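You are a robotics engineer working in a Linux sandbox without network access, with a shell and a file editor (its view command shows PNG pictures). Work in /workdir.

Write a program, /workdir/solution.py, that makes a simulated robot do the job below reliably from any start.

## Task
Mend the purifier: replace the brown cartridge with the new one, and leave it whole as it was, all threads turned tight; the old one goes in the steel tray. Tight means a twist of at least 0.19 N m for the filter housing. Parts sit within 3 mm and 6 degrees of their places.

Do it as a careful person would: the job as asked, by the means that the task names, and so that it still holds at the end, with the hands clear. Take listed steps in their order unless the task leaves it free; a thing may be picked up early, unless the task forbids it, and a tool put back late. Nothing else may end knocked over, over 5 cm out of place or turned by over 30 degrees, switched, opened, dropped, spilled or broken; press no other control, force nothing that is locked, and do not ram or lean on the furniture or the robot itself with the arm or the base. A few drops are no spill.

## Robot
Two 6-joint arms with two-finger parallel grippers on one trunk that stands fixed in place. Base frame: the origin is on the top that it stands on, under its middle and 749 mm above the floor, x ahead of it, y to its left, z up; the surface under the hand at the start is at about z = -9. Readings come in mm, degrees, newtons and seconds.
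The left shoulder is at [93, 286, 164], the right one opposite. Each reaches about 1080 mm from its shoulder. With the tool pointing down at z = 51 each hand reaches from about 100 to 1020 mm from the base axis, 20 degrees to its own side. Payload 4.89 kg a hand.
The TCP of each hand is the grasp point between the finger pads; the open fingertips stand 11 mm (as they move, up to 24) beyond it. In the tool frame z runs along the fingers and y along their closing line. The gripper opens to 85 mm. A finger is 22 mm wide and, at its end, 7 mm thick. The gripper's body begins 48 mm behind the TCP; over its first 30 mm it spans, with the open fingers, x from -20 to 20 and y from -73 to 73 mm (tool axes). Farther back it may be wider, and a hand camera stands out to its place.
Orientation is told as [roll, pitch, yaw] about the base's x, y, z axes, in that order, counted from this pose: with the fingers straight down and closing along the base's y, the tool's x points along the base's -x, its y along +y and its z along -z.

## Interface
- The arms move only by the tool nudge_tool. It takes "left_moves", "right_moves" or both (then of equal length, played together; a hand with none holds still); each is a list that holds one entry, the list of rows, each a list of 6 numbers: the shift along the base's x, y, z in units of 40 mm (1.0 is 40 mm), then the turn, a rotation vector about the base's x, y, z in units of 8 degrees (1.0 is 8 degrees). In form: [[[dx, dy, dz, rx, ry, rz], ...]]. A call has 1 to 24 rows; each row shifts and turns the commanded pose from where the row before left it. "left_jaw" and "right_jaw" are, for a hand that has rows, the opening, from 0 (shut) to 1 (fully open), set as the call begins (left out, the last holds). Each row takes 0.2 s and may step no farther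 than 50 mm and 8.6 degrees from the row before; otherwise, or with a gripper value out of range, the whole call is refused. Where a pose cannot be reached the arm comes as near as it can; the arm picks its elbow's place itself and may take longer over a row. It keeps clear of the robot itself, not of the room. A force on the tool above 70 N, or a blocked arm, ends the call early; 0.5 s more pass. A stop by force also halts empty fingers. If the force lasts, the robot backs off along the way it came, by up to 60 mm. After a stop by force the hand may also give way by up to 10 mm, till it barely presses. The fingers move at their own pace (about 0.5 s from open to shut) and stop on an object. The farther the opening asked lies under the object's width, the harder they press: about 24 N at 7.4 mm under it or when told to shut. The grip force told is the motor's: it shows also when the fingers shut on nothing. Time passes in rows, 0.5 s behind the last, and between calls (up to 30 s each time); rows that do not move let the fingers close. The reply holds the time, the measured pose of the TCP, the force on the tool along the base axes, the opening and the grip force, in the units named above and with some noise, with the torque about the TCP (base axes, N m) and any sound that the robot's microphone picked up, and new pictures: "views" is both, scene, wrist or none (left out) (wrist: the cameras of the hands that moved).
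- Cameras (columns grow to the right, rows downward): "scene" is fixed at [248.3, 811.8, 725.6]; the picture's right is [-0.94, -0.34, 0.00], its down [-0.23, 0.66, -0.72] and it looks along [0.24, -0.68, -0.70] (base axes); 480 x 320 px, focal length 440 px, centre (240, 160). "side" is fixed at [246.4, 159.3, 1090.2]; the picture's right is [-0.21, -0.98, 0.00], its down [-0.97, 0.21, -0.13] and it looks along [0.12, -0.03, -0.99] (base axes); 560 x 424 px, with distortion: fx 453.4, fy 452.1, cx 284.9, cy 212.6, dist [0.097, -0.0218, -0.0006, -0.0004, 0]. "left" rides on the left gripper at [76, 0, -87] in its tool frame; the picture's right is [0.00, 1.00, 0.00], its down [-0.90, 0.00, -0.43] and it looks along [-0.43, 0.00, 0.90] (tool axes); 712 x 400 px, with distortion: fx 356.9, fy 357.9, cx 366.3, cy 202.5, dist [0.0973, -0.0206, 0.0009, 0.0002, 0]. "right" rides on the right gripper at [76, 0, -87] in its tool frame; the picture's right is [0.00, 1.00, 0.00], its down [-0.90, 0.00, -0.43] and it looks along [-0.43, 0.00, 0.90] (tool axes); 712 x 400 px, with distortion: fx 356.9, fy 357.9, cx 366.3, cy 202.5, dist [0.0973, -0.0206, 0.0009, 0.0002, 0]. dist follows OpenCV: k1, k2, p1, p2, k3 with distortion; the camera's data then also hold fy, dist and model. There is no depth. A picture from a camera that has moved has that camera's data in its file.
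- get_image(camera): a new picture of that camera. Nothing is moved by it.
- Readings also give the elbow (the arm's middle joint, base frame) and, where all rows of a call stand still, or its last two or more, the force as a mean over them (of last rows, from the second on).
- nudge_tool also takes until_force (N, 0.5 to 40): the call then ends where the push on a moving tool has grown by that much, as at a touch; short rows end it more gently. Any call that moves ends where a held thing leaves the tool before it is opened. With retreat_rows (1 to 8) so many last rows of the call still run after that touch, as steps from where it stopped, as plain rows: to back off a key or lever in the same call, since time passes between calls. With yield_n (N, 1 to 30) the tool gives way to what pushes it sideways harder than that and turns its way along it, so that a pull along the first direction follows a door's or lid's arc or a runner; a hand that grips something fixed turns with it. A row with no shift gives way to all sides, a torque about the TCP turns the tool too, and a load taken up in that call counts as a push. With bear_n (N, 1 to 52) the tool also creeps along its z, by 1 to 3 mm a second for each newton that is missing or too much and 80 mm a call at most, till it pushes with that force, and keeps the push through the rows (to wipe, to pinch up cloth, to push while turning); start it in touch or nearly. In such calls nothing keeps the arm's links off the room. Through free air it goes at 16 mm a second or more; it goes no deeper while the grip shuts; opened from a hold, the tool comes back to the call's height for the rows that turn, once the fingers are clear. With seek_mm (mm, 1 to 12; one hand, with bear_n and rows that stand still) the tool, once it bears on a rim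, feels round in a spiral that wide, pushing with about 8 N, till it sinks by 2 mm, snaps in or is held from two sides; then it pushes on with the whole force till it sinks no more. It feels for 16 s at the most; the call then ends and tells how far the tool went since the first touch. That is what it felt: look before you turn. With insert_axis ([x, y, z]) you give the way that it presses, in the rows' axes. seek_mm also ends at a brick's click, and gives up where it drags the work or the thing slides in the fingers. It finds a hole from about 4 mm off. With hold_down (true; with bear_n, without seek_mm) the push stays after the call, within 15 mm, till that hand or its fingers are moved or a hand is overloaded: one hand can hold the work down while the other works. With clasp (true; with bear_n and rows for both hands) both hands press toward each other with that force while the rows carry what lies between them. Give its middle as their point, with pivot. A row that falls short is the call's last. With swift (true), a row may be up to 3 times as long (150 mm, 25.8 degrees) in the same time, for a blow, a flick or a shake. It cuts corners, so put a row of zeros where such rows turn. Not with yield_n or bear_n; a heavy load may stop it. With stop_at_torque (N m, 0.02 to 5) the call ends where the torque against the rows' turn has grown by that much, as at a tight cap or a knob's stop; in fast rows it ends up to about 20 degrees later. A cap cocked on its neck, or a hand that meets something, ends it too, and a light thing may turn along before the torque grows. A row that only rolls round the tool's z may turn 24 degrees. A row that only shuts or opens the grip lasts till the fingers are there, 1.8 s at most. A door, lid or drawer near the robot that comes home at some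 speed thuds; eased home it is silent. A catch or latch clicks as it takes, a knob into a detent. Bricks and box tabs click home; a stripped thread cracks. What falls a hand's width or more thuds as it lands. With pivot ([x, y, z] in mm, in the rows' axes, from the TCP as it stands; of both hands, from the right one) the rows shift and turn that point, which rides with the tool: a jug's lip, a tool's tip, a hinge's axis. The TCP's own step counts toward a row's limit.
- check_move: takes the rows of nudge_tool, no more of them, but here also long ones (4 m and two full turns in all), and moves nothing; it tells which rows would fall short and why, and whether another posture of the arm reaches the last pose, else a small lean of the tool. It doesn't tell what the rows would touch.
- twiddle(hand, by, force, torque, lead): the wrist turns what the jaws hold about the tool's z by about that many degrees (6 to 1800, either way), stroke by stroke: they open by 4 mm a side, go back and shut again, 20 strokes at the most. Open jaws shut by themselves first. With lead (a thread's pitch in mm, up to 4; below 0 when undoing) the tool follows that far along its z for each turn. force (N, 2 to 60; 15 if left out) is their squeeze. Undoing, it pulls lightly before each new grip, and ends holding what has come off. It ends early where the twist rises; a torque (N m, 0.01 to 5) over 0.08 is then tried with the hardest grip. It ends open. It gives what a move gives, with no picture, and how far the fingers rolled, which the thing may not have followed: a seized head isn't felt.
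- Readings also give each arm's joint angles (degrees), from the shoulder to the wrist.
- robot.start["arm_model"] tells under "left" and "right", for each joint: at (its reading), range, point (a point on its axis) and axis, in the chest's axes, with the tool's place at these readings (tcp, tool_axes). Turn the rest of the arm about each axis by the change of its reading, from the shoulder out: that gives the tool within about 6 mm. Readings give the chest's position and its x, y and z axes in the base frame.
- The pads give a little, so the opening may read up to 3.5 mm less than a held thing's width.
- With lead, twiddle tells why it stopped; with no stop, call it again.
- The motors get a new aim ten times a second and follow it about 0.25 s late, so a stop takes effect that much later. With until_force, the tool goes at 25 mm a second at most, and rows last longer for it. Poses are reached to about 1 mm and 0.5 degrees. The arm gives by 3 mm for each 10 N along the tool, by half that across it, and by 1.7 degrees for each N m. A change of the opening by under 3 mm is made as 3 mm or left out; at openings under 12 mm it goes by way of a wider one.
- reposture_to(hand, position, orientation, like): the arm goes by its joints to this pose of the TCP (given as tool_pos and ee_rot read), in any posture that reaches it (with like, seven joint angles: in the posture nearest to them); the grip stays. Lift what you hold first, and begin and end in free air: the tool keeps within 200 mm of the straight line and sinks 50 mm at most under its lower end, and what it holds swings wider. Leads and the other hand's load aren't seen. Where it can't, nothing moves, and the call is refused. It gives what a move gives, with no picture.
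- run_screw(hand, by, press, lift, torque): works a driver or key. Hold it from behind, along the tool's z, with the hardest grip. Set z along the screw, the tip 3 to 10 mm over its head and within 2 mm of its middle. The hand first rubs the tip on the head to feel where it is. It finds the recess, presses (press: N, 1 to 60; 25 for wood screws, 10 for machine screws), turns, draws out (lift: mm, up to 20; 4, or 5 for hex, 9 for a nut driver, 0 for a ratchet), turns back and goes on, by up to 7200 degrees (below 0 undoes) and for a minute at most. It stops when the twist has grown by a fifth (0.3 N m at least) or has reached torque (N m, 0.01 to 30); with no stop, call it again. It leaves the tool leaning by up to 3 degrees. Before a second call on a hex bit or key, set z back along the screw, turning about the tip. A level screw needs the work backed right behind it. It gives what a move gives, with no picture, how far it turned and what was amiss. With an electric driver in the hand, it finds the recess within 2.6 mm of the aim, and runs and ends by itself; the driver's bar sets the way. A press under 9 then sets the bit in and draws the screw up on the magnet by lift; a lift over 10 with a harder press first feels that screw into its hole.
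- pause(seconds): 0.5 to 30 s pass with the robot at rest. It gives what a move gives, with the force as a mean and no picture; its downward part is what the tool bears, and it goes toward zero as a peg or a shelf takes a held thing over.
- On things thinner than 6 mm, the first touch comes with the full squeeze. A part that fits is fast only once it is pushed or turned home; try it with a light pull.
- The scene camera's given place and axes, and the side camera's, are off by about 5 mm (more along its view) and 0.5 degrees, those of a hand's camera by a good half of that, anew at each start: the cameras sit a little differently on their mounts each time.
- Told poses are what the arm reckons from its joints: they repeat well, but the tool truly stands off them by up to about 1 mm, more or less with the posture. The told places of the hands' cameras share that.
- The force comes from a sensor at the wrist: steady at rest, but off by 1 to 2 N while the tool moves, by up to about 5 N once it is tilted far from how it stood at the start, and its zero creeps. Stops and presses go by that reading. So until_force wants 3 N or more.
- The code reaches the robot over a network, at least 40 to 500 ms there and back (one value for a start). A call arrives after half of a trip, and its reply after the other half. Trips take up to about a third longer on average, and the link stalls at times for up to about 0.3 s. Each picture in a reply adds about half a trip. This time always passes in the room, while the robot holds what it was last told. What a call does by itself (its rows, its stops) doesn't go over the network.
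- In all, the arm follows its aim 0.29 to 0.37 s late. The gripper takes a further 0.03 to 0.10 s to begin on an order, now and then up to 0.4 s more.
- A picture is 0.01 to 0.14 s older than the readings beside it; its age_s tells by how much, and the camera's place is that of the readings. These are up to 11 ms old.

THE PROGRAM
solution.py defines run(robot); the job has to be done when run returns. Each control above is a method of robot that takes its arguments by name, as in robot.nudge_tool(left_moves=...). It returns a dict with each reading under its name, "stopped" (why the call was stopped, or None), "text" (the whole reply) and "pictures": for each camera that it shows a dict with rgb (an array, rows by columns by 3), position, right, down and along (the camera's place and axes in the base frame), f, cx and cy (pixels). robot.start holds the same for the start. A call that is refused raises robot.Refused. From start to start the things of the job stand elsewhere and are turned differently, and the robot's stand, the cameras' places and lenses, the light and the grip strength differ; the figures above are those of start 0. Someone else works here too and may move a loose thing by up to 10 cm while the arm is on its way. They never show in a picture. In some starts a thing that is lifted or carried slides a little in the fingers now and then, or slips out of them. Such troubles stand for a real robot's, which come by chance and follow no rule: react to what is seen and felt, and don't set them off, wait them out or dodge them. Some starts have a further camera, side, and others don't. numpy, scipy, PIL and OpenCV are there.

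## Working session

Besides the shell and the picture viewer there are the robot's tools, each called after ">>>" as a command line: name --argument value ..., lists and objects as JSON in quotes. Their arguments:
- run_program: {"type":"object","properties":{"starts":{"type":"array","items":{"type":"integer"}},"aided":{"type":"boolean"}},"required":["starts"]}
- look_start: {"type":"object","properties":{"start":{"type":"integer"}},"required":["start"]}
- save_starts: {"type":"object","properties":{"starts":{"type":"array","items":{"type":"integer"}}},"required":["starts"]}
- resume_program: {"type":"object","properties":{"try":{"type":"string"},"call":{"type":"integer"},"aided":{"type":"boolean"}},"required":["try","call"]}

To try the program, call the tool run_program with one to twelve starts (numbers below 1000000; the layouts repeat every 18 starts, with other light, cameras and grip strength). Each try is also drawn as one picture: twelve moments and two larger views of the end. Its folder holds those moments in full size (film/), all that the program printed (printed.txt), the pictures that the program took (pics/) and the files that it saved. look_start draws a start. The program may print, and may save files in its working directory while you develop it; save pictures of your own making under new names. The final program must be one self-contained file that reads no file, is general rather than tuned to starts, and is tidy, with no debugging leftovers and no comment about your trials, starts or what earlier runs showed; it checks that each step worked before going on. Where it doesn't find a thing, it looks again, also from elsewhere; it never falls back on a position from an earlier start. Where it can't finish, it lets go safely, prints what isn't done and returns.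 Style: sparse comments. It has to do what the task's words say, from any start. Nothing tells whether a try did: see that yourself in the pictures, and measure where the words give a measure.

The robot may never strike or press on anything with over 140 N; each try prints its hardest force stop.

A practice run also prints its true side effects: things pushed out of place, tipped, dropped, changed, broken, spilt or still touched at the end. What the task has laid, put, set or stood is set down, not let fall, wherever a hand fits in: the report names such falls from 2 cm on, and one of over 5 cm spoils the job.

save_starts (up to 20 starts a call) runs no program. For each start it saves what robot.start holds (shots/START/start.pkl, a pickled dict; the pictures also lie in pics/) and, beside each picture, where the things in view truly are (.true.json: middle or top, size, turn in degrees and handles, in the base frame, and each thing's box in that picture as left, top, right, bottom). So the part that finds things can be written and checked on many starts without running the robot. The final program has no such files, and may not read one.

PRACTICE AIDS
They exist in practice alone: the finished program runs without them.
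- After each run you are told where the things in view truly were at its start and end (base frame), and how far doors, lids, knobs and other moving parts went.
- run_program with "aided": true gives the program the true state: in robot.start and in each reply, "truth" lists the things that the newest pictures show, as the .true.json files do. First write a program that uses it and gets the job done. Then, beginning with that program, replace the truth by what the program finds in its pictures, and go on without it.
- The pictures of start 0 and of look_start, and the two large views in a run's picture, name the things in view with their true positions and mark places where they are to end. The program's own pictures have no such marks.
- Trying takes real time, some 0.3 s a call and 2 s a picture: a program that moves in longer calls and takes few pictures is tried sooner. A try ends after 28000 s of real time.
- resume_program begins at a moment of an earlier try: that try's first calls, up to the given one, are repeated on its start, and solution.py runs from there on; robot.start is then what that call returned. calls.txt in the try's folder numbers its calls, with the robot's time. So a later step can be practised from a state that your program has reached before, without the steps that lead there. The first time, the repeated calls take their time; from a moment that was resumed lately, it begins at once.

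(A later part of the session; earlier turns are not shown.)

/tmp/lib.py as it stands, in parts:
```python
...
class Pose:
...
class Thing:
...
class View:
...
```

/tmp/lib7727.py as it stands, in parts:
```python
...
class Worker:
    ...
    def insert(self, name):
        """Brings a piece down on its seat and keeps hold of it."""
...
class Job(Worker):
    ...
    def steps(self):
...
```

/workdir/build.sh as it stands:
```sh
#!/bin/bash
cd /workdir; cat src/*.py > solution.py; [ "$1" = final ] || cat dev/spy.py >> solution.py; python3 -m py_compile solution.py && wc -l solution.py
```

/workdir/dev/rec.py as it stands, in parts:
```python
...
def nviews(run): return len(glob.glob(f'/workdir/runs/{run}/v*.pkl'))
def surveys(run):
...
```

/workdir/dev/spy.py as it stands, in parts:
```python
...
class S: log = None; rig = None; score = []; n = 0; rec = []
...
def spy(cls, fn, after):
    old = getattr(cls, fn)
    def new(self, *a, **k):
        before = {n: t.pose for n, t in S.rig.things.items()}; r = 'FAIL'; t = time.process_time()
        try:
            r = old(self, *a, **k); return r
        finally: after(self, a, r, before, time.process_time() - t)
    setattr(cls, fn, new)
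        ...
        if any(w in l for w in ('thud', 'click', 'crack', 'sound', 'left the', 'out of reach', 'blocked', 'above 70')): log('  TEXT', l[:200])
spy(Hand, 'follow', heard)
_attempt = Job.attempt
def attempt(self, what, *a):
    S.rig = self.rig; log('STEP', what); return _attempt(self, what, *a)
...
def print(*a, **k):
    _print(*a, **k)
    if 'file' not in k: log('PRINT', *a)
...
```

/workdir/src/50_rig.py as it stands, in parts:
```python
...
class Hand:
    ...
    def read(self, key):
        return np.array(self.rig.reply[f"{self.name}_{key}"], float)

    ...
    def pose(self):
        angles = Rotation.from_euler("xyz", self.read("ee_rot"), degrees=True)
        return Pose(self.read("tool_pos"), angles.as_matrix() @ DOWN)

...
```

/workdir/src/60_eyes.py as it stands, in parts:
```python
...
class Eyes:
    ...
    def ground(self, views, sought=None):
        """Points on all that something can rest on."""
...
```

```bash
cd /workdir && python3 - <<'E'
import re
calls=[l.split() for l in open('runs/033_start514/calls.txt')]
log=[l for l in open('runs/033_start514/log.txt')]
prev=0;out=[]
for c in calls:
    t=float(c[1]); ls=[l[7:40].strip() for l in log if abs(float(l[:6])-t)<0.35 and 'twist' not in l]
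    out.append('%s:%.1f%s'%(c[0],t-prev,(' ['+ls[-1]+']\n') if ls else '')); prev=t
print(' '.join(out))
E
grep -rh "above\|force" runs/0[0-2]*/log.txt runs/0[0-2]*/printed.txt 2>/dev/null | cut -c1-160 | sed 's/[0-9.-]\+/N/g' | sort | uniq -c | sort -rn | head
```

```text
1:2.1 2:0.8 3:1.8 4:0.8 5:2.2 6:0.8 7:1.9 8:0.9 9:2.4 10:0.8 [search leaflet 0.81 [493.3 183.]
 11:35.0 12:0.8 13:3.2 14:0.8 15:5.5 16:0.9 17:0.8 [STEP take the locking bar off]
 18:26.6 19:5.4 20:2.5 21:0.9 [confirm v9 l bar 0.86 [0.1 0.1 0]
 22:0.9 23:3.5 24:0.8 [confirm v10 l bar 0.84 [-0.2  0.]
 25:1.0 26:1.0 [close bar 14.0 42.0 [-0.2  0.2]
 27:2.3 28:1.5 [DROP ('bar off', 'bar', 11) [220.]
 29:1.1 [TEXT heard: thud]
 30:1.1 [PRINT Trying to take the locking]
 31:3.6 32:0.9 33:2.6 34:1.6 35:2.6 36:0.9 37:1.9 38:0.9 39:2.3 40:0.9 [STEP unscrew the housing]
 41:31.7 42:3.3 43:0.8 [confirm v16 l housing 0.78 [ 0.2]
 44:1.0 45:3.5 46:0.8 [confirm v17 l housing 0.76 [ 0.2]
 47:0.9 48:1.1 [close housing 56.0 41.4 [1.9 2.]
 49:1.3 50:0.8 51:2.1 52:1.1 [close housing 55.6 41.7 [-0.3 -]
 53:3.4 [stroke [320.   0.] [297.3 167.]
 54:1.6 [touch unscrew [ 0.1 -0.  -4.2]]
 55:0.8 56:1.1 57:0.8 58:3.6 59:1.1 [close housing 55.6 41.8 [-0.7]
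 60:3.4 [stroke [320.   0.] [297.2 166.9]
 61:1.4 [touch unscrew [-0.  -0.  -4.4]]
 62:0.9 63:1.1 64:0.8 65:3.5 66:1.1 [close housing 56.0 41.5 [ 0.3 -]
 67:3.5 [stroke [320.   0.] [297.1 166.9]
 68:1.6 [touch unscrew [-0.1 -0.  -4.6]]
 69:0.8 70:1.1 71:0.8 72:3.5 73:1.1 [close housing 54.9 42.1 [ 1.1]
 74:3.5 [stroke [320.   0.] [297.  167.2]
 75:2.4 76:5.5 77:1.2 78:5.7 79:3.2 80:0.9 [held v18 housing 0.79 [  0.5  -0]
 81:2.1 82:2.6 83:2.7 [touch set_down [-0.   0.4 12.1]]
 84:1.1 85:1.4 86:0.9 [STEP draw the stopper]
 87:4.8 88:0.8 [confirm v20 l cage 0.72 [ 0.6  1]
 89:1.0 90:3.4 91:1.1 [close cage 44.8 41.1 [-0.8 -0.3]
 92:1.3 93:0.1 94:5.5 95:0.8 96:0.9 [confirm v21 r cage 0.81 [-1.6 -0]
 97:1.0 98:3.4 99:1.1 [close stopper 14.7 42.0 [-0.5 -]
 100:2.8 101:3.7 102:1.0 103:1.5 104:5.5 105:0.8 106:1.1 107:1.4 [STEP take the cage off]
 108:4.0 109:0.8 [confirm v22 l cage 0.80 [ 0.2 -0]
 110:1.0 111:3.4 112:0.9 [confirm v23 l cage 0.81 [-0.3 -0]
 113:1.0 114:1.0 [close cage 46.5 41.5 [ 0.  -0.2]
 115:4.7 116:1.6 [DROP ('cage off', 'cage', 24) [35]
 117:1.0 [TEXT heard: thud]
 118:1.1 [PRINT Trying to take the cage off]
 119:2.6 120:0.9 121:1.7 122:0.9 123:2.5 124:0.9 125:2.0 126:0.8 127:2.3 128:0.9 [STEP put the brown cartridge in t]
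 129:31.7 130:3.5 131:0.8 [confirm v29 l old 0.85 [-0.1  0.]
 132:1.0 133:3.4 134:0.9 [confirm v30 l old 0.85 [ 0.4 -0.]
 135:1.0 136:1.1 [close old 38.1 41.4 [-0.1 -0.1]
 137:2.0 138:4.3 139:0.8 [confirm v31 l tray 0.68 [ 0.1  0]
 140:1.8 141:3.2 142:3.1 [touch set_down [ 0.4  0.1 11.6]]
 143:1.1 144:1.4 145:0.9 [STEP put the new cartridge in]
 146:4.8 147:0.9 [confirm v33 l new 0.86 [-0.4  0.]
 148:0.9 149:3.7 150:0.8 [confirm v34 l new 0.80 [-0.5  0.]
 151:1.0 152:1.0 [close new 37.4 41.7 [-0.3  0.1]
 153:2.1 154:2.1 155:0.8 [confirm v35 l purifier 0.79 [-0.]
 156:1.8 157:5.2 [touch insert [ 0.5 -0.4  5.5] []
 158:1.1 159:1.4 160:0.9 [STEP put the cage back]
 161:3.5 162:1.5 163:1.1 164:0.1 165:2.6 166:0.8 [confirm v37 l cage 0.61 [-0.7 -0]
 167:1.0 168:3.4 169:0.9 [confirm v38 l cage 0.66 [ 0.1  0]
 170:0.9 171:0.9 [close cage 44.8 41.6 [ 0.1 -0.3]
 172:3.7 173:4.9 174:0.9 [held v39 cage 0.65 [53.1  0.2 13]
 175:2.0 176:2.5 177:2.9 [touch set_down [ 0.3  0.3 11.1]]
 178:1.0 179:1.5 180:0.8 [set_down l cage [410.  219.5  19]
 181:4.6 182:1.8 183:0.9 184:0.1 185:4.9 186:0.9 [confirm v41 l cage 0.64 [-0.   1]
 187:0.9 188:3.5 189:0.9 [confirm v42 l cage 0.49 [ 0.1 -0]
 190:0.9 191:1.1 [close cage 44.8 42.0 [0.9 0.1 0]
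 192:3.4 193:5.5 194:2.9 195:0.8 [held v43 cage 0.47 [38.2 -0.1 47]
 196:2.2 197:2.4 198:2.3 [touch set_down [-0.2 -0.7 13.8]]
 199:1.1 200:1.4 201:0.8 [set_down l cage [410.  260.   -3]
 202:3.9 203:0.9 [confirm v45 l cage 0.82 [-1.  -0]
 204:0.9 205:3.5 206:0.8 [confirm v46 l cage 0.75 [ 0.4  0]
 207:1.2 208:1.0 [close cage 44.8 42.0 [-0.2 -0.3]
 209:4.7 210:3.0 211:0.9 [confirm v47 l purifier 0.63 [ 0.]
 212:2.4 213:5.4 214:5.5 215:1.8 [touch insert [ 0.1 -0.3  5.7] []
 216:1.0 217:1.5 218:0.9 [STEP press the stopper home]
 219:2.6 220:0.8 221:3.7 [touch press_stopper [-0.2  0.4]
 222:4.0 [touch press_stopper [ 0.8  0.3]
 223:1.0 [STEP screw the housing tight]
 224:1.9 225:0.9 [confirm v49 l housing 0.81 [-0.2]
 226:1.0 227:3.5 228:0.9 [confirm v50 l housing 0.68 [ 1.]
 229:0.9 230:1.1 [close housing 54.9 42.4 [-0.6 -]
 231:5.4 232:1.3 233:1.9 234:0.8 [confirm v51 l purifier 0.73 [ 0.]
 235:1.1 236:5.4 237:5.5 238:4.4 [touch insert [ 0.   0.2 13.8] []
 239:1.0 240:0.9 241:2.3 242:1.0 [close housing 54.9 41.5 [-0.3 -]
 243:7.5 244:2.7 [stroke [320.   0.] [297.  166.9]
 245:1.4 246:0.9 247:3.5 248:1.0 [close housing 56.0 42.2 [-0.2 -]
 249:5.5 250:2.3 [stroke [320.   0.] [297.2 167.2]
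 251:1.0 252:0.9 253:3.4 254:1.1 [close housing 55.6 41.8 [0.6 0.]
 255:5.5 256:2.2 [stroke [320.   0.] [297.  167.]
 257:1.1 258:0.9 259:3.4 260:1.5 [close housing 55.3 42.1 [-1.5 -]
 261:3.6 [stroke [98.  1.] [295.9 166.9 1]
 262:0.9 263:1.0 264:1.1 265:0.9 266:1.1 267:1.1 268:0.8 269:1.1 270:1.1 271:0.8 272:1.1 273:1.1 274:0.9 275:1.1 276:1.0 277:1.1 278:1.0 279:1.1 280:1.1 281:1.1 282:1.0 283:1.5 284:0.9 [PRINT Trying to put the locking b]
 285:3.5 [PRINT Not done: put the locking b]

     15    stopped: stopped in row N (left hand): the force on the tool changed by as much as was asked; the commanded p
     15    stopped: stopped in row N (left hand): the force on the tool changed by as much as was asked; the commanded 
      5 STOP stopped in row N (left hand): the force on the tool changed by as much as was asked; the commanded pose now lies on the row's line, as far along as the too
      4    stopped: stopped in row N (left hand): the force on the tool changed by as much as was asked; the commanded pose now lies on the row's line, as far along as 
      2 right_wrist_force: [N, N, N]
      2 right_gripper_force: N
      2 left_wrist_force: [N, N, N]
      2 left_gripper_force: N
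      1 pull [N, N, N] [N, N, N] N N N [([N, N, N], N, N), ([N, N, N], N, N)] stopped in row N (left hand): the
      1 pull [N, N, N] [N, N, N] N N N [([N, N, N], N, N), ([N, N, N], N, N)] stopped in row N (left hand): t
```

```bash
cd /workdir && cat > solution.py <<'E'
def run(robot):
    print(robot.start.get("stopped")); print(robot.start["text"][:900])
E
```

```text
(no output)
```

>>> resume_program --try "033_start514" --call 243

```text
start 514: the program ran to its end; ended at 597 s after 0 calls; force stops 1, the hardest at 70 N; side effects: wf housing0 is still touched; picture: runs/034_start514/film.png
truly, at the start (base frame, mm): purifier base middle [318.0, 95.0, 88.0], turned -74.0 degrees; new cartridge middle [354.0, 390.0, 49.0], turned -123.0 degrees; carbon block middle [324.0, 76.0, 81.0], turned -74.0 degrees; guard cage middle [297.0, 167.0, 85.0], turned -74.0 degrees; guard cage middle [324.0, 76.0, 85.0], turned -74.0 degrees; locking bar middle [311.0, 122.0, 159.0], turned -74.0 degrees; filter housing middle [297.0, 167.0, 94.0], turned -74.0 degrees; filter housing middle [324.0, 76.0, 94.0], turned -74.0 degrees; brown cartridge middle [297.0, 167.0, 81.0], turned -74.0 degrees; scrap top [387.0, -152.0, 0.0], turned -81.0 degrees; steel tray middle [387.0, -152.0, 16.0], turned -81.0 degrees; purifier leaflet middle [591.0, 186.0, 128.0], turned -88.0 degrees; peg stand middle [312.0, 423.0, 9.0], turned -82.0 degrees
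truly, at the end (base frame, mm): purifier base middle [318.0, 95.0, 88.0], turned -74.0 degrees; new cartridge middle [297.0, 168.0, 81.0], turned -138.0 degrees; carbon block middle [324.0, 76.0, 81.0], turned -74.0 degrees; guard cage middle [297.0, 167.0, 85.0], turned 121.0 degrees; guard cage middle [324.0, 76.0, 85.0], turned -74.0 degrees; locking bar middle [216.0, 125.0, 12.0], turned -56.0 degrees; filter housing middle [297.0, 167.0, 100.0], turned 63.0 degrees; filter housing middle [324.0, 76.0, 94.0], turned -74.0 degrees; brown cartridge middle [387.0, -153.0, 41.0], turned -61.0 degrees; scrap top [387.0, -152.0, 0.0], turned -81.0 degrees; purifier leaflet middle [591.0, 186.0, 128.0], turned -88.0 degrees; peg stand middle [312.0, 423.0, 9.0], turned -82.0 degrees; steel tray middle [387.0, -152.0, 16.0], turned -81.0 degrees
None
clock: 596.7
left_tool_pos: [296.9, 167.5, 146.7]
left_ee_rot: [-0.2, 0.1, -103.9]
left_wrist_force: [-3.0, 2.5, 3.6]
left_wrist_torque: [0.05, 0.07, 0.01]
left_opening: 54.9
left_gripper_force: 41.6
left_joint angles: [24.0, -17.5, 0.0, 134.9, 117.1, 90.0, -79.9]
left_elbow: [-59.8, 466.1, 569.1]
right_tool_pos: [479.8, -419.6, 399.9]
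right_ee_rot: [0.0, 0.2, 0.0]
right_wrist_force: [-0.5, -1.7, 1.3]
right_wrist_torque: [0.26, -0.07, 0.0]
right_opening: 55.3
right_gripper_force: 0.2
right_joint angles: [-18.5, -12.0, 0.0, 92.8, 80.6, 90.1, -18.5]
right_elbow: [-20.8, -385.0, 579.8]
left joints allow a turn about the tool's z of: [90.0, -250.0]
chest position: [0.3, 0.1, 164.0]
chest axes: [[1.0, 0.0, 0.0001], [0.0, 1.0, 0.0], [-0.0001, 0.0, 1.0]]
stops so far: 1, the hardest at 70 N
```

```bash
cd /workdir && cut -c1-200 runs/033_start516/log.txt | sed -n '/STEP put the cage back/,$p' | head -60; echo; cut -c1-200 runs/033_start43/log.txt | grep -v "twist\|stroke\|close housing\|touch unscrew" | sed -n '/STEP take the locking/,/STEP put the locking/p' | grep -v "confirm.* old\|confirm.* new\|confirm.* cage"
```

```text
 442.7 STEP put the cage back
 446.0  confirm v39 l cage 0.77 [-0.3  0.7 -0. ] err [0.  0.7 0.7] 
 452.0  confirm v40 l cage 0.70 [ 0.   0.  -0.2] err [0.1 0.8 0.5] 
 454.6   close cage 46.5 37.8 [0.8 0.9 0.2] 
 461.2 DROP ('cage back', 'cage', 24) [281.8 188.6 231.5]
 462.5   TEXT heard: thud
 463.9 PRINT Trying to put the cage back: the left hand was stopped: dropped
 482.6  search cage 0.64 [476.3 149.3  22.1] tilt 90 err [ 0.3 -0.4  1.1]  33s
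 527.7  confirm v46 l cage 0.57 [ 0.3 -0.  -0.1] err [ 0.6 -0.1  1. ] 
 533.6   touch roll_out [0.5 0.1 4.1] [1.  1.3 0.6] True
 537.8 PRINT Trying to put the cage back: the cage had to be rolled into the open
 577.4  search cage 0.67 [476.3 149.7  22.1] tilt 90 err [ 0.2 -0.2  1.1]  14s
 608.5  confirm v57 l cage 0.59 [ 0.3 -0.4 -0.1] err [ 0.6 -0.1  1. ] 
 614.5   touch roll_out [0.7 0.6 3.9] [0.9 1.1 0.7] True
 618.7 PRINT Trying to put the cage back: the cage had to be rolled into the open
 658.2  search cage 0.66 [476.2 149.5  22.2] tilt 90 err [ 0.2 -0.3  1.2]  18s
 693.5  confirm v68 l cage 0.53 [ 0.2 -0.1 -0.1] err [ 0.4 -0.1  1.1] 
 699.6   touch roll_out [0.2 0.1 3.9] [1.6 1.1 0.8] True
 703.8 PRINT Trying to put the cage back: the cage had to be rolled into the open
 758.9  search cage 0.67 [476.2 149.3  22.1] tilt 90 err [ 0.2 -0.3  1.1]  25s
 801.8  confirm v84 l cage 0.56 [ 0.1  0.1 -0.1] err [0.3 0.  1. ] 
 808.1   touch roll_out [-0.1  0.4  4.2] [ 1.1  0.  -0.3] True
 812.3 PRINT Trying to put the cage back: the cage had to be rolled into the open
 867.2  search cage 0.67 [476.3 149.4  22.1] tilt 90 err [ 0.3 -0.4  1.1]  19s
 904.3  confirm v100 l cage 0.56 [ 0.2 -0.6 -0.1] err [ 0.5 -0.5  1.1] 
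 910.4   touch roll_out [-0.2 -0.1  3.8] [1.7 1.1 0.8] True
 914.6 PRINT Trying to put the cage back: the cage had to be rolled into the open
 969.8  search cage 0.66 [476.4 149.4  22. ] tilt 90 err [ 0.3 -0.4  1. ]  89s
1014.8  confirm v116 l cage 0.53 [ 0.2  0.1 -0.1] err [ 0.5 -0.2  0.9] 
1021.0   touch roll_out [ 0.5 -0.3  4.4] [2.  1.  0.3] True
1025.2 PRINT Trying to put the cage back: the cage had to be rolled into the open
1080.1  search cage 0.66 [476.3 149.   22.1] tilt 90 err [ 0.3 -0.6  1.1]  86s
1125.4  confirm v132 l cage 0.55 [ 0.2  0.1 -0.1] err [ 0.5 -0.2  1. ] 
1131.5   touch roll_out [-0.   0.1  4. ] [0.9 0.2 1.1] True
1135.8 PRINT Trying to put the cage back: the cage had to be rolled into the open
1190.7  search cage 0.66 [476.2 148.8  22.1] tilt 90 err [ 0.2 -0.8  1.1]  22s
1230.9  confirm v148 l cage 0.55 [ 0.4  0.3 -0.1] err [ 0.7 -0.5  1. ] 
1237.0   touch roll_out [ 0.5 -0.2  4. ] [0.9 0.3 1. ] True
1241.2 PRINT Trying to put the cage back: the cage had to be rolled into the open
1296.4  search cage 0.67 [476.2 148.9  22. ] tilt 90 err [0.2 0.3 1. ]  23s
1337.1  confirm v164 l cage 0.57 [ 0.3 -0.6 -0.1] err [0.6 0.2 0.9] 
1343.0   touch roll_out [0.2 0.3 4. ] [0.7 0.  1.3] True
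1347.2 PRINT Trying to put the cage back: the cage had to be rolled into the open
1355.1 PRINT Not done: put the cage back, press the stopper home, screw the housing tight, put the locking bar back, take the hands away

 142.4 STEP take the locking bar off
 146.4  confirm v13 l bar 0.92 [-0.   0.3 -0. ] err [0.  0.7 0.2] 
 152.6  confirm v14 l bar 0.84 [-0.4  0.   0.1] err [-0.4  0.8  0.3] 
 155.3   close bar 14.0 36.7 [-0.1 -0.3  0.2] 
 159.3 DROP ('bar off', 'bar', 10) [291.1  80.  253.1]
 160.6   TEXT heard: thud
 162.0  set_down l bar [360.   90.   -9.3] tilt 0 FAIL
 162.0 PRINT Trying to take the locking bar off: the left hand was stopped: dropped
 181.7  search tray 0.60 [ 256.7 -213.9   -9.4] tilt 0 err [ 0.7 -0.9 -1.4]  11s
 181.7  search bar 0.83 [290.5  78.1  21.3] tilt 0 err [ 0.5  0.1 -1.7]  43s
 181.7 STEP unscrew the housing
 218.0  confirm v20 l housing 0.83 [-1.2  0.5  0.1] err [-1.   1.  -0.4] 
 224.2  confirm v21 l housing 0.84 [0.3 0.4 0.2] err [-0.7  1.4 -0.2] 
 291.8 DROP ('unscrew', 'housing', 33) [212.8 109.5 282.7]
 295.0  set_down l housing [130.   40.   -9.3] tilt 0 FAIL
 295.0 PRINT Trying to unscrew the housing: the left hand was stopped: dropped
 315.2  search housing 0.53 [81.1 32.9 -5.9] tilt 14 err [ 10.9 -35.5  38.6]  38s
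 315.2 STEP draw the stopper
 365.0   close cage 45.5 36.5 [ 0.4 -0.5 -1.4] 
 380.4   close stopper 14.7 37.1 [-0.2 -0.2  0.3] 
 400.4 STEP take the cage off
 415.2   close cage 46.5 36.8 [ 0.  -0.2  0.2] 
 424.7  held v31 cage 0.61 [-2.5  0.2 78.8] [ 1.  -0.1] open 46.5 err [ 0.7  0.3 -1.4] 1.1s
 433.0   touch set_down [ 0.1  0.5 12.3] [ 0.6 -0.1  0. ] True
 437.2  set_down l cage [290.  260.   -9.3] tilt 0 
 437.2 STEP put the brown cartridge in the tray
 451.6   close old 38.1 36.9 [-0.2 -0.5  0.1] 
 460.8  held v35 old 0.81 [ 0.6  0.6 75.2] [ 0.6 -0.3] open 38.1 err [ 0.3  1.4 -0.8] 0.0s
 460.8  confirm v35 l tray 0.73 [-0.6  1.1 -0.1] err [ 0.3  0.2 -1.5] 
 468.5   touch set_down [ 0.2 -0.6 13.8] [0.2 0.2 0.2] True
 472.7  set_down l old [ 271.5 -197.5   -6.5] tilt 0 
 472.7 STEP put the new cartridge in
 485.6   close new 37.1 37.3 [0.3 0.5 0.1] 
 493.1  held v39 new 0.77 [-0.4 -0.  75.2] [0.8 0.2] open 37.1 err [-1.2  1.1 -0. ] 1.0s
 493.1  confirm v39 l purifier 0.74 [-1.1 -0.2  0. ] err [-0.3  0.3  0.1] 
 500.7   touch insert [ 0.2 -0.1  6.2] [0.2 0.2 0.4] True
 505.0 STEP put the cage back
 518.5   close cage 46.5 36.8 [0.3 0.1 0.1] 
 527.4  held v43 cage 0.66 [ 0.6  0.5 76.6] [-0.1 -0.1] open 46.5 err [-0.3  0.7  0.5] 1.5s
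 527.4  confirm v43 l purifier 0.77 [-0.1  0.2  0. ] err [-0.2  0.5  0.1] 
 543.8   touch insert [-0.7 -0.4  7.7] [0.5 0.3 0.4] True
 548.1 STEP press the stopper home
 554.8   touch press_stopper [ 0.5  0.2 14.5] [-0.2  0.4  0.4] True
 559.2   touch press_stopper [ 0.9 -0.2 19.3] [0.3 0.2 1.5] True
 560.6 STEP screw the housing tight
 578.5  confirm v45 l housing 0.11 [0. 0. 0.] err [ 10.9 -35.5  38.6] FAIL
 578.5 PRINT Trying to screw the housing tight: the housing is not where it was
 603.2  search housing 0.60 [ 70.6 151.6  18.3] tilt 90 err [-6.4  2.1 -1.7]  39s
 649.9  confirm v51 l housing 0.53 [  7.6 -12.9   0.1] err [  1.1 -10.8  -1.6] 
 656.3  confirm v52 l housing 0.67 [-0.3 -0.   0.1] err [  0.5 -10.8  -1.5] 
 674.7  held v53 housing 0.64 [40.7  0.3 31.6] [-49.7  -0.2] open 53.9 err [-1.2 -1.  11. ] 1.2s
 680.2   touch set_down [-0.1  0.5  4. ] [1.5 0.4 1.8] True
 680.2  set_down l housing [ 510.  -100.    -9.3] tilt 0 FAIL
 680.2 PRINT Trying to screw the housing tight: the housing did not meet the ground where it should
 699.3  held v54 housing 0.62 [41.1 -0.2 30.5] [-49.8  -0.3] open 53.9 err [-0.8  2.2 11.5] 1.1s
 704.6   touch set_down [-0.1  0.5  5.1] [ 1.  -1.  -0.2] True
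 704.6  set_down l housing [340.  470.   -9.3] tilt 0 FAIL
 704.6 PRINT Trying to screw the housing tight: the housing did not meet the ground where it should
 708.1  held v55 housing 0.59 [41.   0.1 28.7] [-49.6  -0.4] open 53.9 err [-2.8  3.2 12.7] 0.9s
 713.2   touch set_down [-0.   0.5  5.8] [ 1.6 -1.7  0.3] True
 713.2  set_down l housing [420.  480.   -9.3] tilt 0 FAIL
 713.2 PRINT Trying to screw the housing tight: the housing did not meet the ground where it should
 725.9  held v56 housing 0.58 [40.8  0.1 28.8] [-49.3  -0.4] open 53.9 err [ -6.6 -10.4   3.5] 0.9s
 732.7   touch set_down [-0.   0.3 17.2] [0.6 0.1 1. ] True
 736.9  confirm v57 l housing 0.67 [ 6.3 12.  -0. ] err [-1.2  0.6 -0.7] 
 736.9  set_down l housing [443.6 -41.8  18.3] tilt 90 
 760.6  confirm v58 l housing 0.74 [0.3 0.3 0.1] err [-0.7  0.8 -0.6] 
 767.0  confirm v59 l housing 0.74 [-0.4 -0.4  0. ] err [-1.4  0.6 -0.6] 
 785.0  held v60 housing 0.81 [52.1 -0.2 69.5] [-37.3  -0. ] open 53.9 err [ 1.8 -4.   0.9] 1.2s
 792.9   touch set_down [ 0.6  0.2 14.1] [-1.3  1.   0.3] True
 797.2  confirm v61 l housing 0.75 [-1.   4.1  0.4] err [-0.   1.1 -0.4] 
 797.2  set_down l housing [290.  260.   -9.3] tilt 0 
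 806.7  confirm v62 l housing 0.82 [-0.6 -0.2  0. ] err [-0.6  0.9 -0.4] 
 813.1  confirm v63 l housing 0.76 [ 0.2 -0.2  0.2] err [-0.4  0.7 -0.2] 
 826.9  held v64 housing 0.80 [  1.5  -0.6 112.1] [-0.7  0.2] open 54.2 err [-0.5  0.7  0.3] 0.0s
 826.9  confirm v64 l purifier 0.77 [-0.5  0.6  0. ] err [ 0.1  0.5 -0.1] 
 844.3   touch insert [-0.6 -0.5 14.2] [-1.4 -1.7 -6.2] True
 934.2  confirm v65 l housing 0.84 [0.2 0.3 0.1] err [ 0.   0.6 -0.8] 
 934.2 STEP put the locking bar back
```

>>> resume_program --try "033_start514" --call 242

```text
start 514: the program ran to its end; ended at 589 s after 0 calls; force stops 1, the hardest at 70 N; side effects: wf housing0 is still touched; picture: runs/035_start514/film.png
truly, at the start (base frame, mm): purifier base middle [318.0, 95.0, 88.0], turned -74.0 degrees; new cartridge middle [354.0, 390.0, 49.0], turned -123.0 degrees; carbon block middle [324.0, 76.0, 81.0], turned -74.0 degrees; guard cage middle [297.0, 167.0, 85.0], turned -74.0 degrees; guard cage middle [324.0, 76.0, 85.0], turned -74.0 degrees; locking bar middle [311.0, 122.0, 159.0], turned -74.0 degrees; filter housing middle [297.0, 167.0, 94.0], turned -74.0 degrees; filter housing middle [324.0, 76.0, 94.0], turned -74.0 degrees; brown cartridge middle [297.0, 167.0, 81.0], turned -74.0 degrees; scrap top [387.0, -152.0, 0.0], turned -81.0 degrees; steel tray middle [387.0, -152.0, 16.0], turned -81.0 degrees; purifier leaflet middle [591.0, 186.0, 128.0], turned -88.0 degrees; peg stand middle [312.0, 423.0, 9.0], turned -82.0 degrees
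truly, at the end (base frame, mm): purifier base middle [318.0, 95.0, 88.0], turned -74.0 degrees; new cartridge middle [297.0, 168.0, 81.0], turned -138.0 degrees; carbon block middle [324.0, 76.0, 81.0], turned -74.0 degrees; guard cage middle [297.0, 167.0, 85.0], turned 121.0 degrees; guard cage middle [324.0, 76.0, 85.0], turned -74.0 degrees; locking bar middle [216.0, 125.0, 12.0], turned -56.0 degrees; filter housing middle [297.0, 167.0, 101.0], turned -56.0 degrees; filter housing middle [324.0, 76.0, 94.0], turned -74.0 degrees; brown cartridge middle [387.0, -153.0, 41.0], turned -61.0 degrees; scrap top [387.0, -152.0, 0.0], turned -81.0 degrees; purifier leaflet middle [591.0, 186.0, 128.0], turned -88.0 degrees; peg stand middle [312.0, 423.0, 9.0], turned -82.0 degrees; steel tray middle [387.0, -152.0, 16.0], turned -81.0 degrees
None
clock: 589.2
left_tool_pos: [297.1, 166.7, 148.4]
left_ee_rot: [-0.2, 0.0, 136.4]
left_wrist_force: [-0.3, -0.8, 0.7]
left_mean force: [-0.27, -0.6, 0.53]
left_wrist_torque: [0.09, 0.07, -0.02]
left_opening: 54.9
left_gripper_force: 42.1
left_joint angles: [24.3, -17.7, 0.0, 134.8, 117.2, 90.2, 160.7]
left_elbow: [-61.0, 467.1, 569.0]
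right_tool_pos: [479.8, -419.7, 399.8]
right_ee_rot: [0.0, 0.2, 0.0]
right_wrist_force: [-0.4, -1.8, 1.4]
right_mean force: [-0.55, -1.56, 1.22]
right_wrist_torque: [0.27, -0.05, 0.0]
right_opening: 55.3
right_gripper_force: 0.0
right_joint angles: [-18.5, -12.0, 0.0, 92.8, 80.6, 90.1, -18.5]
right_elbow: [-21.0, -385.0, 579.8]
left joints allow a turn about the tool's z of: [330.0, -10.0]
chest position: [0.3, 0.1, 164.0]
chest axes: [[1.0, 0.0, 0.0], [0.0, 1.0, 0.0], [0.0, 0.0, 1.0]]
stops so far: 1, the hardest at 70 N
```

View /workdir/runs/033_start516/film.png

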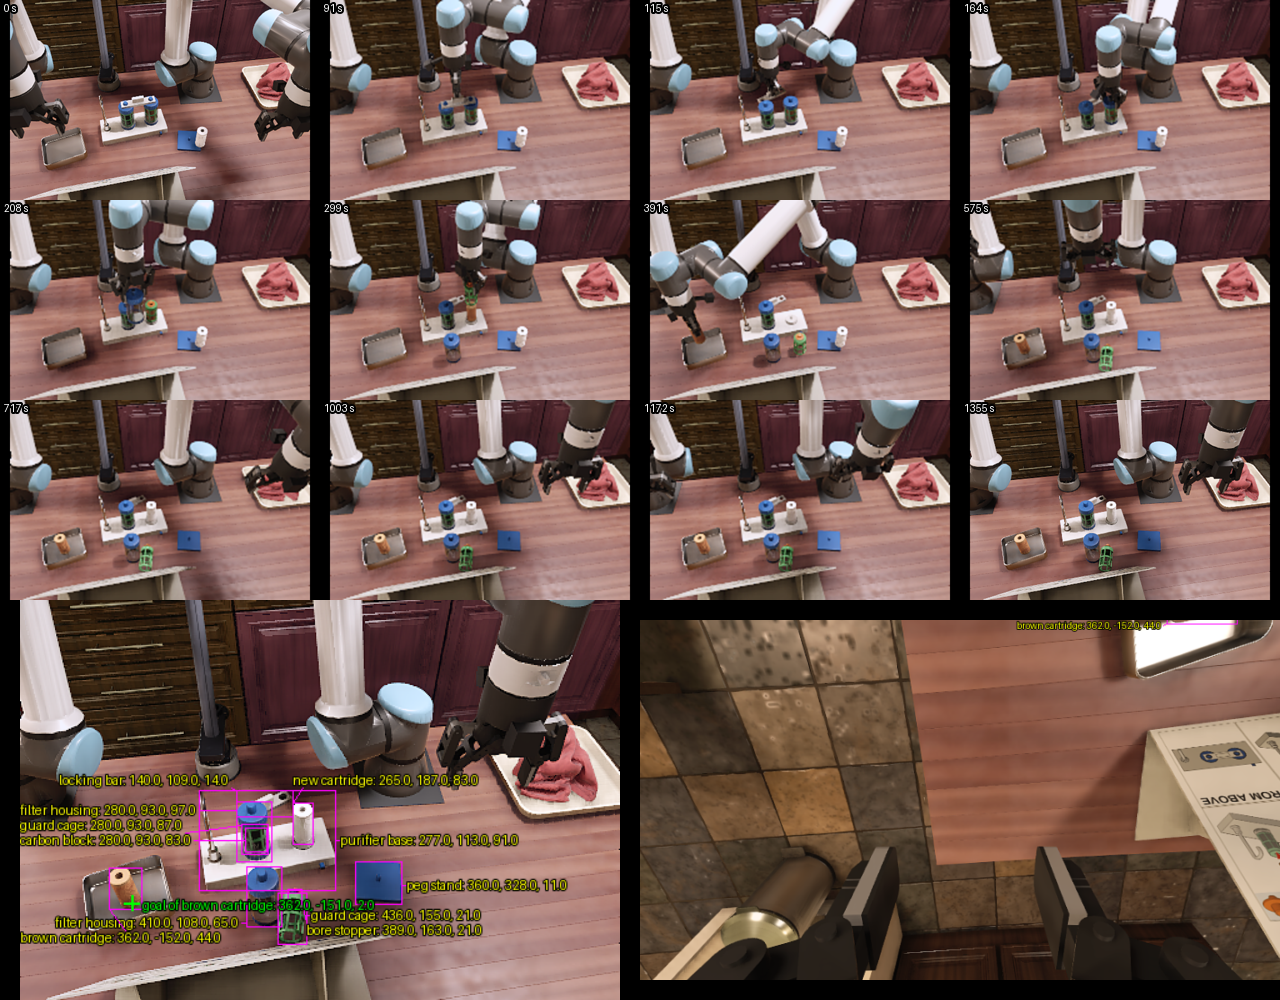

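>>> resume_program --try "033_start514" --call 201

```text
start 514: the program ran to its end; ended at 497 s after 0 calls; force stops 1, the hardest at 70 N; side effects: none; picture: runs/036_start514/film.png
truly, at the start (base frame, mm): purifier base middle [318.0, 95.0, 88.0], turned -74.0 degrees; new cartridge middle [354.0, 390.0, 49.0], turned -123.0 degrees; carbon block middle [324.0, 76.0, 81.0], turned -74.0 degrees; guard cage middle [297.0, 167.0, 85.0], turned -74.0 degrees; guard cage middle [324.0, 76.0, 85.0], turned -74.0 degrees; locking bar middle [311.0, 122.0, 159.0], turned -74.0 degrees; filter housing middle [297.0, 167.0, 94.0], turned -74.0 degrees; filter housing middle [324.0, 76.0, 94.0], turned -74.0 degrees; brown cartridge middle [297.0, 167.0, 81.0], turned -74.0 degrees; scrap top [387.0, -152.0, 0.0], turned -81.0 degrees; steel tray middle [387.0, -152.0, 16.0], turned -81.0 degrees; purifier leaflet middle [591.0, 186.0, 128.0], turned -88.0 degrees; peg stand middle [312.0, 423.0, 9.0], turned -82.0 degrees
truly, at the end (base frame, mm): purifier base middle [318.0, 95.0, 88.0], turned -74.0 degrees; new cartridge middle [296.0, 168.0, 81.0], turned -138.0 degrees; carbon block middle [324.0, 76.0, 81.0], turned -74.0 degrees; guard cage middle [410.0, 255.0, 36.0], turned -165.0 degrees; bore stopper middle [410.0, 254.0, 83.0], turned -165.0 degrees; guard cage middle [324.0, 76.0, 85.0], turned -74.0 degrees; locking bar middle [216.0, 125.0, 12.0], turned -56.0 degrees; filter housing middle [151.0, 51.0, 62.0], turned -72.0 degrees; filter housing middle [324.0, 76.0, 94.0], turned -74.0 degrees; brown cartridge middle [387.0, -153.0, 41.0], turned -61.0 degrees; scrap top [387.0, -152.0, 0.0], turned -81.0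 degrees; peg stand middle [312.0, 423.0, 9.0], turned -82.0 degrees; purifier leaflet middle [591.0, 186.0, 128.0], turned -88.0 degrees
None
clock: 496.6
left_tool_pos: [409.3, 322.2, 104.2]
left_ee_rot: [0.4, -48.6, -90.1]
left_wrist_force: [0.7, -0.5, 0.4]
left_mean force: [0.61, -0.47, 0.27]
left_wrist_torque: [0.03, 0.11, -0.12]
left_opening: 62.6
left_gripper_force: 0.1
left_joint angles: [-35.5, -5.1, 0.0, 138.3, 100.0, 52.1, -137.1]
left_elbow: [34.0, 393.1, 587.0]
right_tool_pos: [479.9, -419.7, 399.8]
right_ee_rot: [0.0, 0.2, 0.0]
right_wrist_force: [-0.3, -1.4, 1.0]
right_mean force: [-0.42, -1.46, 1.07]
right_wrist_torque: [0.21, -0.03, 0.0]
right_opening: 55.3
right_gripper_force: 0.0
right_joint angles: [-18.5, -12.0, 0.0, 92.8, 80.6, 90.1, -18.5]
right_elbow: [-21.0, -385.0, 579.8]
left joints allow a turn about the tool's z of: [30.0, -310.0]
chest position: [0.3, 0.1, 164.0]
chest axes: [[1.0, 0.0, 0.0], [0.0, 1.0, 0.0], [0.0, 0.0, 1.0]]
stops so far: 1, the hardest at 70 N
```

```bash
cd /workdir && cat > dev/resume.py <<'E'
"usage: resume.py run view_index step_index [lost,...]; appends a run() that starts from a recorded state"
import sys,base64,zlib
sys.path.insert(0,'/workdir/dev')
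from rec import *
run_,i,k=sys.argv[1],int(sys.argv[2]),int(sys.argv[3]); lost=sys.argv[4].split(',') if sys.argv[4:] else []
load=lambda i: pickle.load(open(f'/workdir/runs/{run_}/v%03d.pkl'%i,'rb'))
mounts={}
for n in range(1,nviews(run_)+1): d=load(n); mounts[d['hand']]=d['mount']
d=load(i); bg=[{x:load(n)[x] for x in ('pic','robot','hand')} for n in surveys(run_)[0]]
blob=base64.b64encode(pickle.dumps(dict(things=d['things'],table=d['table'],mounts=mounts,bg=bg)))
open('/workdir/solution.py','a').write('''
import base64
def _run(robot):
    d = pickle.loads(base64.b64decode(%r))
    robot.start.setdefault('arm_model', %r)
    job = Job(robot); S.rig = job.rig
    job.things.update({k: Thing(k, Pose(**p)) for k, p in d['things'].items()}); job.rig.table = d['table']
    e = job.eyes; e.lost = set(%r); e.calibrated = True
    e.mounts = {h: Pose(**d['mounts'][h.name]) for h in job.rig.hands}
    e.background = [View(dict(b['pic'], rgb=cv2.imdecode(b['pic']['rgb'], 1)), Pose(**d['mounts'][b['hand']]), b['robot']) for b in d['bg']]
    e.ground(e.background)
    for s in job.steps()[%d:]:
        if not job.attempt(*s): break
''' % (blob, pickle.load(open('/workdir/shots/%s/start.pkl'%run_.split('start')[1],'rb'))['arm_model'], lost, k))
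E
python3 - <<'E'
s=open('dev/spy.py').read()
s=s.replace("spy(Hand, 'follow', heard)","""        if l.startswith('stops so far') and l != getattr(S, 'stops', l[:0]) and ': 0' not in l: S.stops = l; log('  FORCE STOP', l, S.rig.reply['stopped'], [f.name for f in traceback.extract_stack()[-9:]], s.pose.p, S.rig.reply['text'][:300])
spy(Hand, 'follow', heard)""")
open('dev/spy.py','w').write(s)
E
./build.sh && (cd dev && python3 resume.py 033_start514 37 8) && sed -i 's/job.steps()\[8:\]/job.steps()[8:9]/' solution.py && python3 -m py_compile solution.py && ls -la solution.py
```

```text
1528 solution.py
-rw-r--r-- 1 agent agent 2595791 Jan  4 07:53 solution.py
```

>>> resume_program --try "033_start514" --call 160 --aided true

```text
start 514: the program ran to its end; ended at 537 s after 58 calls; force stops 0; side effects: none; picture: runs/037_start514/film.png
truly, at the start (base frame, mm): purifier base middle [318.0, 95.0, 88.0], turned -74.0 degrees; new cartridge middle [354.0, 390.0, 49.0], turned -123.0 degrees; carbon block middle [324.0, 76.0, 81.0], turned -74.0 degrees; guard cage middle [297.0, 167.0, 85.0], turned -74.0 degrees; guard cage middle [324.0, 76.0, 85.0], turned -74.0 degrees; locking bar middle [311.0, 122.0, 159.0], turned -74.0 degrees; filter housing middle [297.0, 167.0, 94.0], turned -74.0 degrees; filter housing middle [324.0, 76.0, 94.0], turned -74.0 degrees; brown cartridge middle [297.0, 167.0, 81.0], turned -74.0 degrees; scrap top [387.0, -152.0, 0.0], turned -81.0 degrees; steel tray middle [387.0, -152.0, 16.0], turned -81.0 degrees; purifier leaflet middle [591.0, 186.0, 128.0], turned -88.0 degrees; peg stand middle [312.0, 423.0, 9.0], turned -82.0 degrees
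truly, at the end (base frame, mm): purifier base middle [318.0, 95.0, 88.0], turned -74.0 degrees; new cartridge middle [296.0, 168.0, 81.0], turned -139.0 degrees; carbon block middle [324.0, 76.0, 81.0], turned -74.0 degrees; guard cage middle [297.0, 168.0, 85.0], turned 121.0 degrees; bore stopper middle [297.0, 168.0, 131.0], turned 121.0 degrees; guard cage middle [324.0, 76.0, 85.0], turned -74.0 degrees; locking bar middle [216.0, 125.0, 12.0], turned -56.0 degrees; filter housing middle [151.0, 51.0, 62.0], turned -72.0 degrees; filter housing middle [324.0, 76.0, 94.0], turned -74.0 degrees; brown cartridge middle [387.0, -153.0, 41.0], turned -61.0 degrees; scrap top [387.0, -152.0, 0.0], turned -81.0 degrees; purifier leaflet middle [591.0, 186.0, 128.0], turned -88.0 degrees; peg stand middle [312.0, 423.0, 9.0], turned -82.0 degrees; steel tray middle [387.0, -152.0, 16.0], turned -81.0 degrees
```

```bash
cd /workdir && cut -c1-500 runs/037*/log.txt
```

```text
 416.4 STEP put the cage back
 426.4  confirm v1 l cage 0.62 [-0.8 -0.3 -0.1] err [-0.6 -0.6  1.1] 
 431.9  confirm v2 l cage 0.66 [ 0.2  0.2 -0.2] err [-0.5 -0.5  0.9] 
 433.9   close cage 44.8 42.1 [ 0.2  0.1 -0.1] 
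 443.3  held v3 cage 0.63 [52.6 -0.1 12.1] [-57.3   0. ] open 44.8 err [-0.3 -0.4  0.5] 1.3s
 450.6   touch set_down [ 0.4  0.2 11.9] [-0.1 -0.5  0.9] True
 453.9  confirm v4 l cage 0.63 [-0.4  0.2 -0.1] err [-0.5 -0.8  1.1] 
 453.9  set_down l cage [410.  219.5  19.2] tilt 90 
 467.4  confirm v5 l cage 0.63 [0.2 1.3 0. ] err [-0.2  0.5  1.1] 
 472.7  confirm v6 l cage 0.50 [-0.  -0.2  0. ] err [-0.2  0.3  1.2] 
 474.7   close cage 44.8 41.3 [ 0.3 -0.1  1.1] 
 487.4  held v7 cage 0.50 [38.5  0.  46.4] [-42.9  -0.1] open 44.8 err [-0.3  2.   1.7] 1.2s
 494.4   touch set_down [ 0.5 -0.2 14.2] [0.9 0.2 1.1] True
 497.8  confirm v8 l cage 0.65 [ 0.8 -3.  -0. ] err [-0.2 -0.   0.7] 
 497.8  set_down l cage [410.  260.   -3.8] tilt 0 
 502.5  confirm v9 l cage 0.83 [-1.1 -0.4 -0.1] err [-1.3 -0.4  0.6] 
 507.8  confirm v10 l cage 0.77 [ 0.3 -0.3 -0.3] err [-0.9 -0.7  0.3] 
 509.8   close cage 44.8 41.2 [-0.4  0.1  1.2] 
 518.4  held v11 cage 0.77 [-0.4  0.1 79.1] [ 0.4 -0.2] open 44.8 err [ 0.3  0.1 -0. ] 1.4s
 518.4  confirm v11 l purifier 0.70 [ 0.4 -0.3 -0. ] err [-0.2  0.6  1.3] 
 533.5   touch insert [ 0.7 -0.1  5.9] [-0.4 -0.5  0.7] True
 536.8  confirm v12 l cage 0.81 [ 0.3  0.6 -0.1] err [0.1 0.1 0. ] 
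```

```bash
cd /workdir && cat > solution.py <<'E'
def run(robot):
    t = robot.start["text"].split("\n")
    print(robot.start.get("stopped")); print([l for l in t if not l.startswith(("right", "chest"))])
E
```

```text
(no output)
```

>>> resume_program --try "033_start514" --call 185

```text
start 514: the program ran to its end; ended at 466 s after 0 calls; force stops 1, the hardest at 70 N; side effects: none; picture: runs/038_start514/film.png
truly, at the start (base frame, mm): purifier base middle [318.0, 95.0, 88.0], turned -74.0 degrees; new cartridge middle [354.0, 390.0, 49.0], turned -123.0 degrees; carbon block middle [324.0, 76.0, 81.0], turned -74.0 degrees; guard cage middle [297.0, 167.0, 85.0], turned -74.0 degrees; guard cage middle [324.0, 76.0, 85.0], turned -74.0 degrees; locking bar middle [311.0, 122.0, 159.0], turned -74.0 degrees; filter housing middle [297.0, 167.0, 94.0], turned -74.0 degrees; filter housing middle [324.0, 76.0, 94.0], turned -74.0 degrees; brown cartridge middle [297.0, 167.0, 81.0], turned -74.0 degrees; scrap top [387.0, -152.0, 0.0], turned -81.0 degrees; steel tray middle [387.0, -152.0, 16.0], turned -81.0 degrees; purifier leaflet middle [591.0, 186.0, 128.0], turned -88.0 degrees; peg stand middle [312.0, 423.0, 9.0], turned -82.0 degrees
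truly, at the end (base frame, mm): purifier base middle [318.0, 95.0, 88.0], turned -74.0 degrees; new cartridge middle [296.0, 168.0, 81.0], turned -138.0 degrees; carbon block middle [324.0, 76.0, 81.0], turned -74.0 degrees; guard cage middle [411.0, 261.0, 18.0], turned 0.0 degrees; bore stopper middle [411.0, 307.0, 18.0], turned -1.0 degrees; guard cage middle [324.0, 76.0, 85.0], turned -74.0 degrees; locking bar middle [216.0, 125.0, 12.0], turned -56.0 degrees; filter housing middle [151.0, 51.0, 62.0], turned -72.0 degrees; filter housing middle [324.0, 76.0, 94.0], turned -74.0 degrees; brown cartridge middle [387.0, -153.0, 41.0], turned -61.0 degrees; scrap top [387.0, -152.0, 0.0], turned -81.0 degrees; peg stand middle [312.0, 423.0, 9.0], turned -82.0 degrees; purifier leaflet middle [591.0, 186.0, 128.0], turned -88.0 degrees
None
['clock: 465.6', 'left_tool_pos: [409.9, 330.5, 77.4]', 'left_ee_rot: [0.2, 44.9, 90.4]', 'left_wrist_force: [0.6, 0.3, 0.2]', 'left_wrist_torque: [-0.08, 0.1, -0.1]', 'left_opening: 55.3', 'left_gripper_force: 0.0', 'left_joint angles: [-35.0, -2.3, 0.0, 140.1, 108.0, 54.7, 45.6]', 'left_elbow: [50.2, 404.1, 589.1]', "left joints allow a turn about the tool's z of: [220.0, -130.0]", 'stops so far: 1, the hardest at 70 N']
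```

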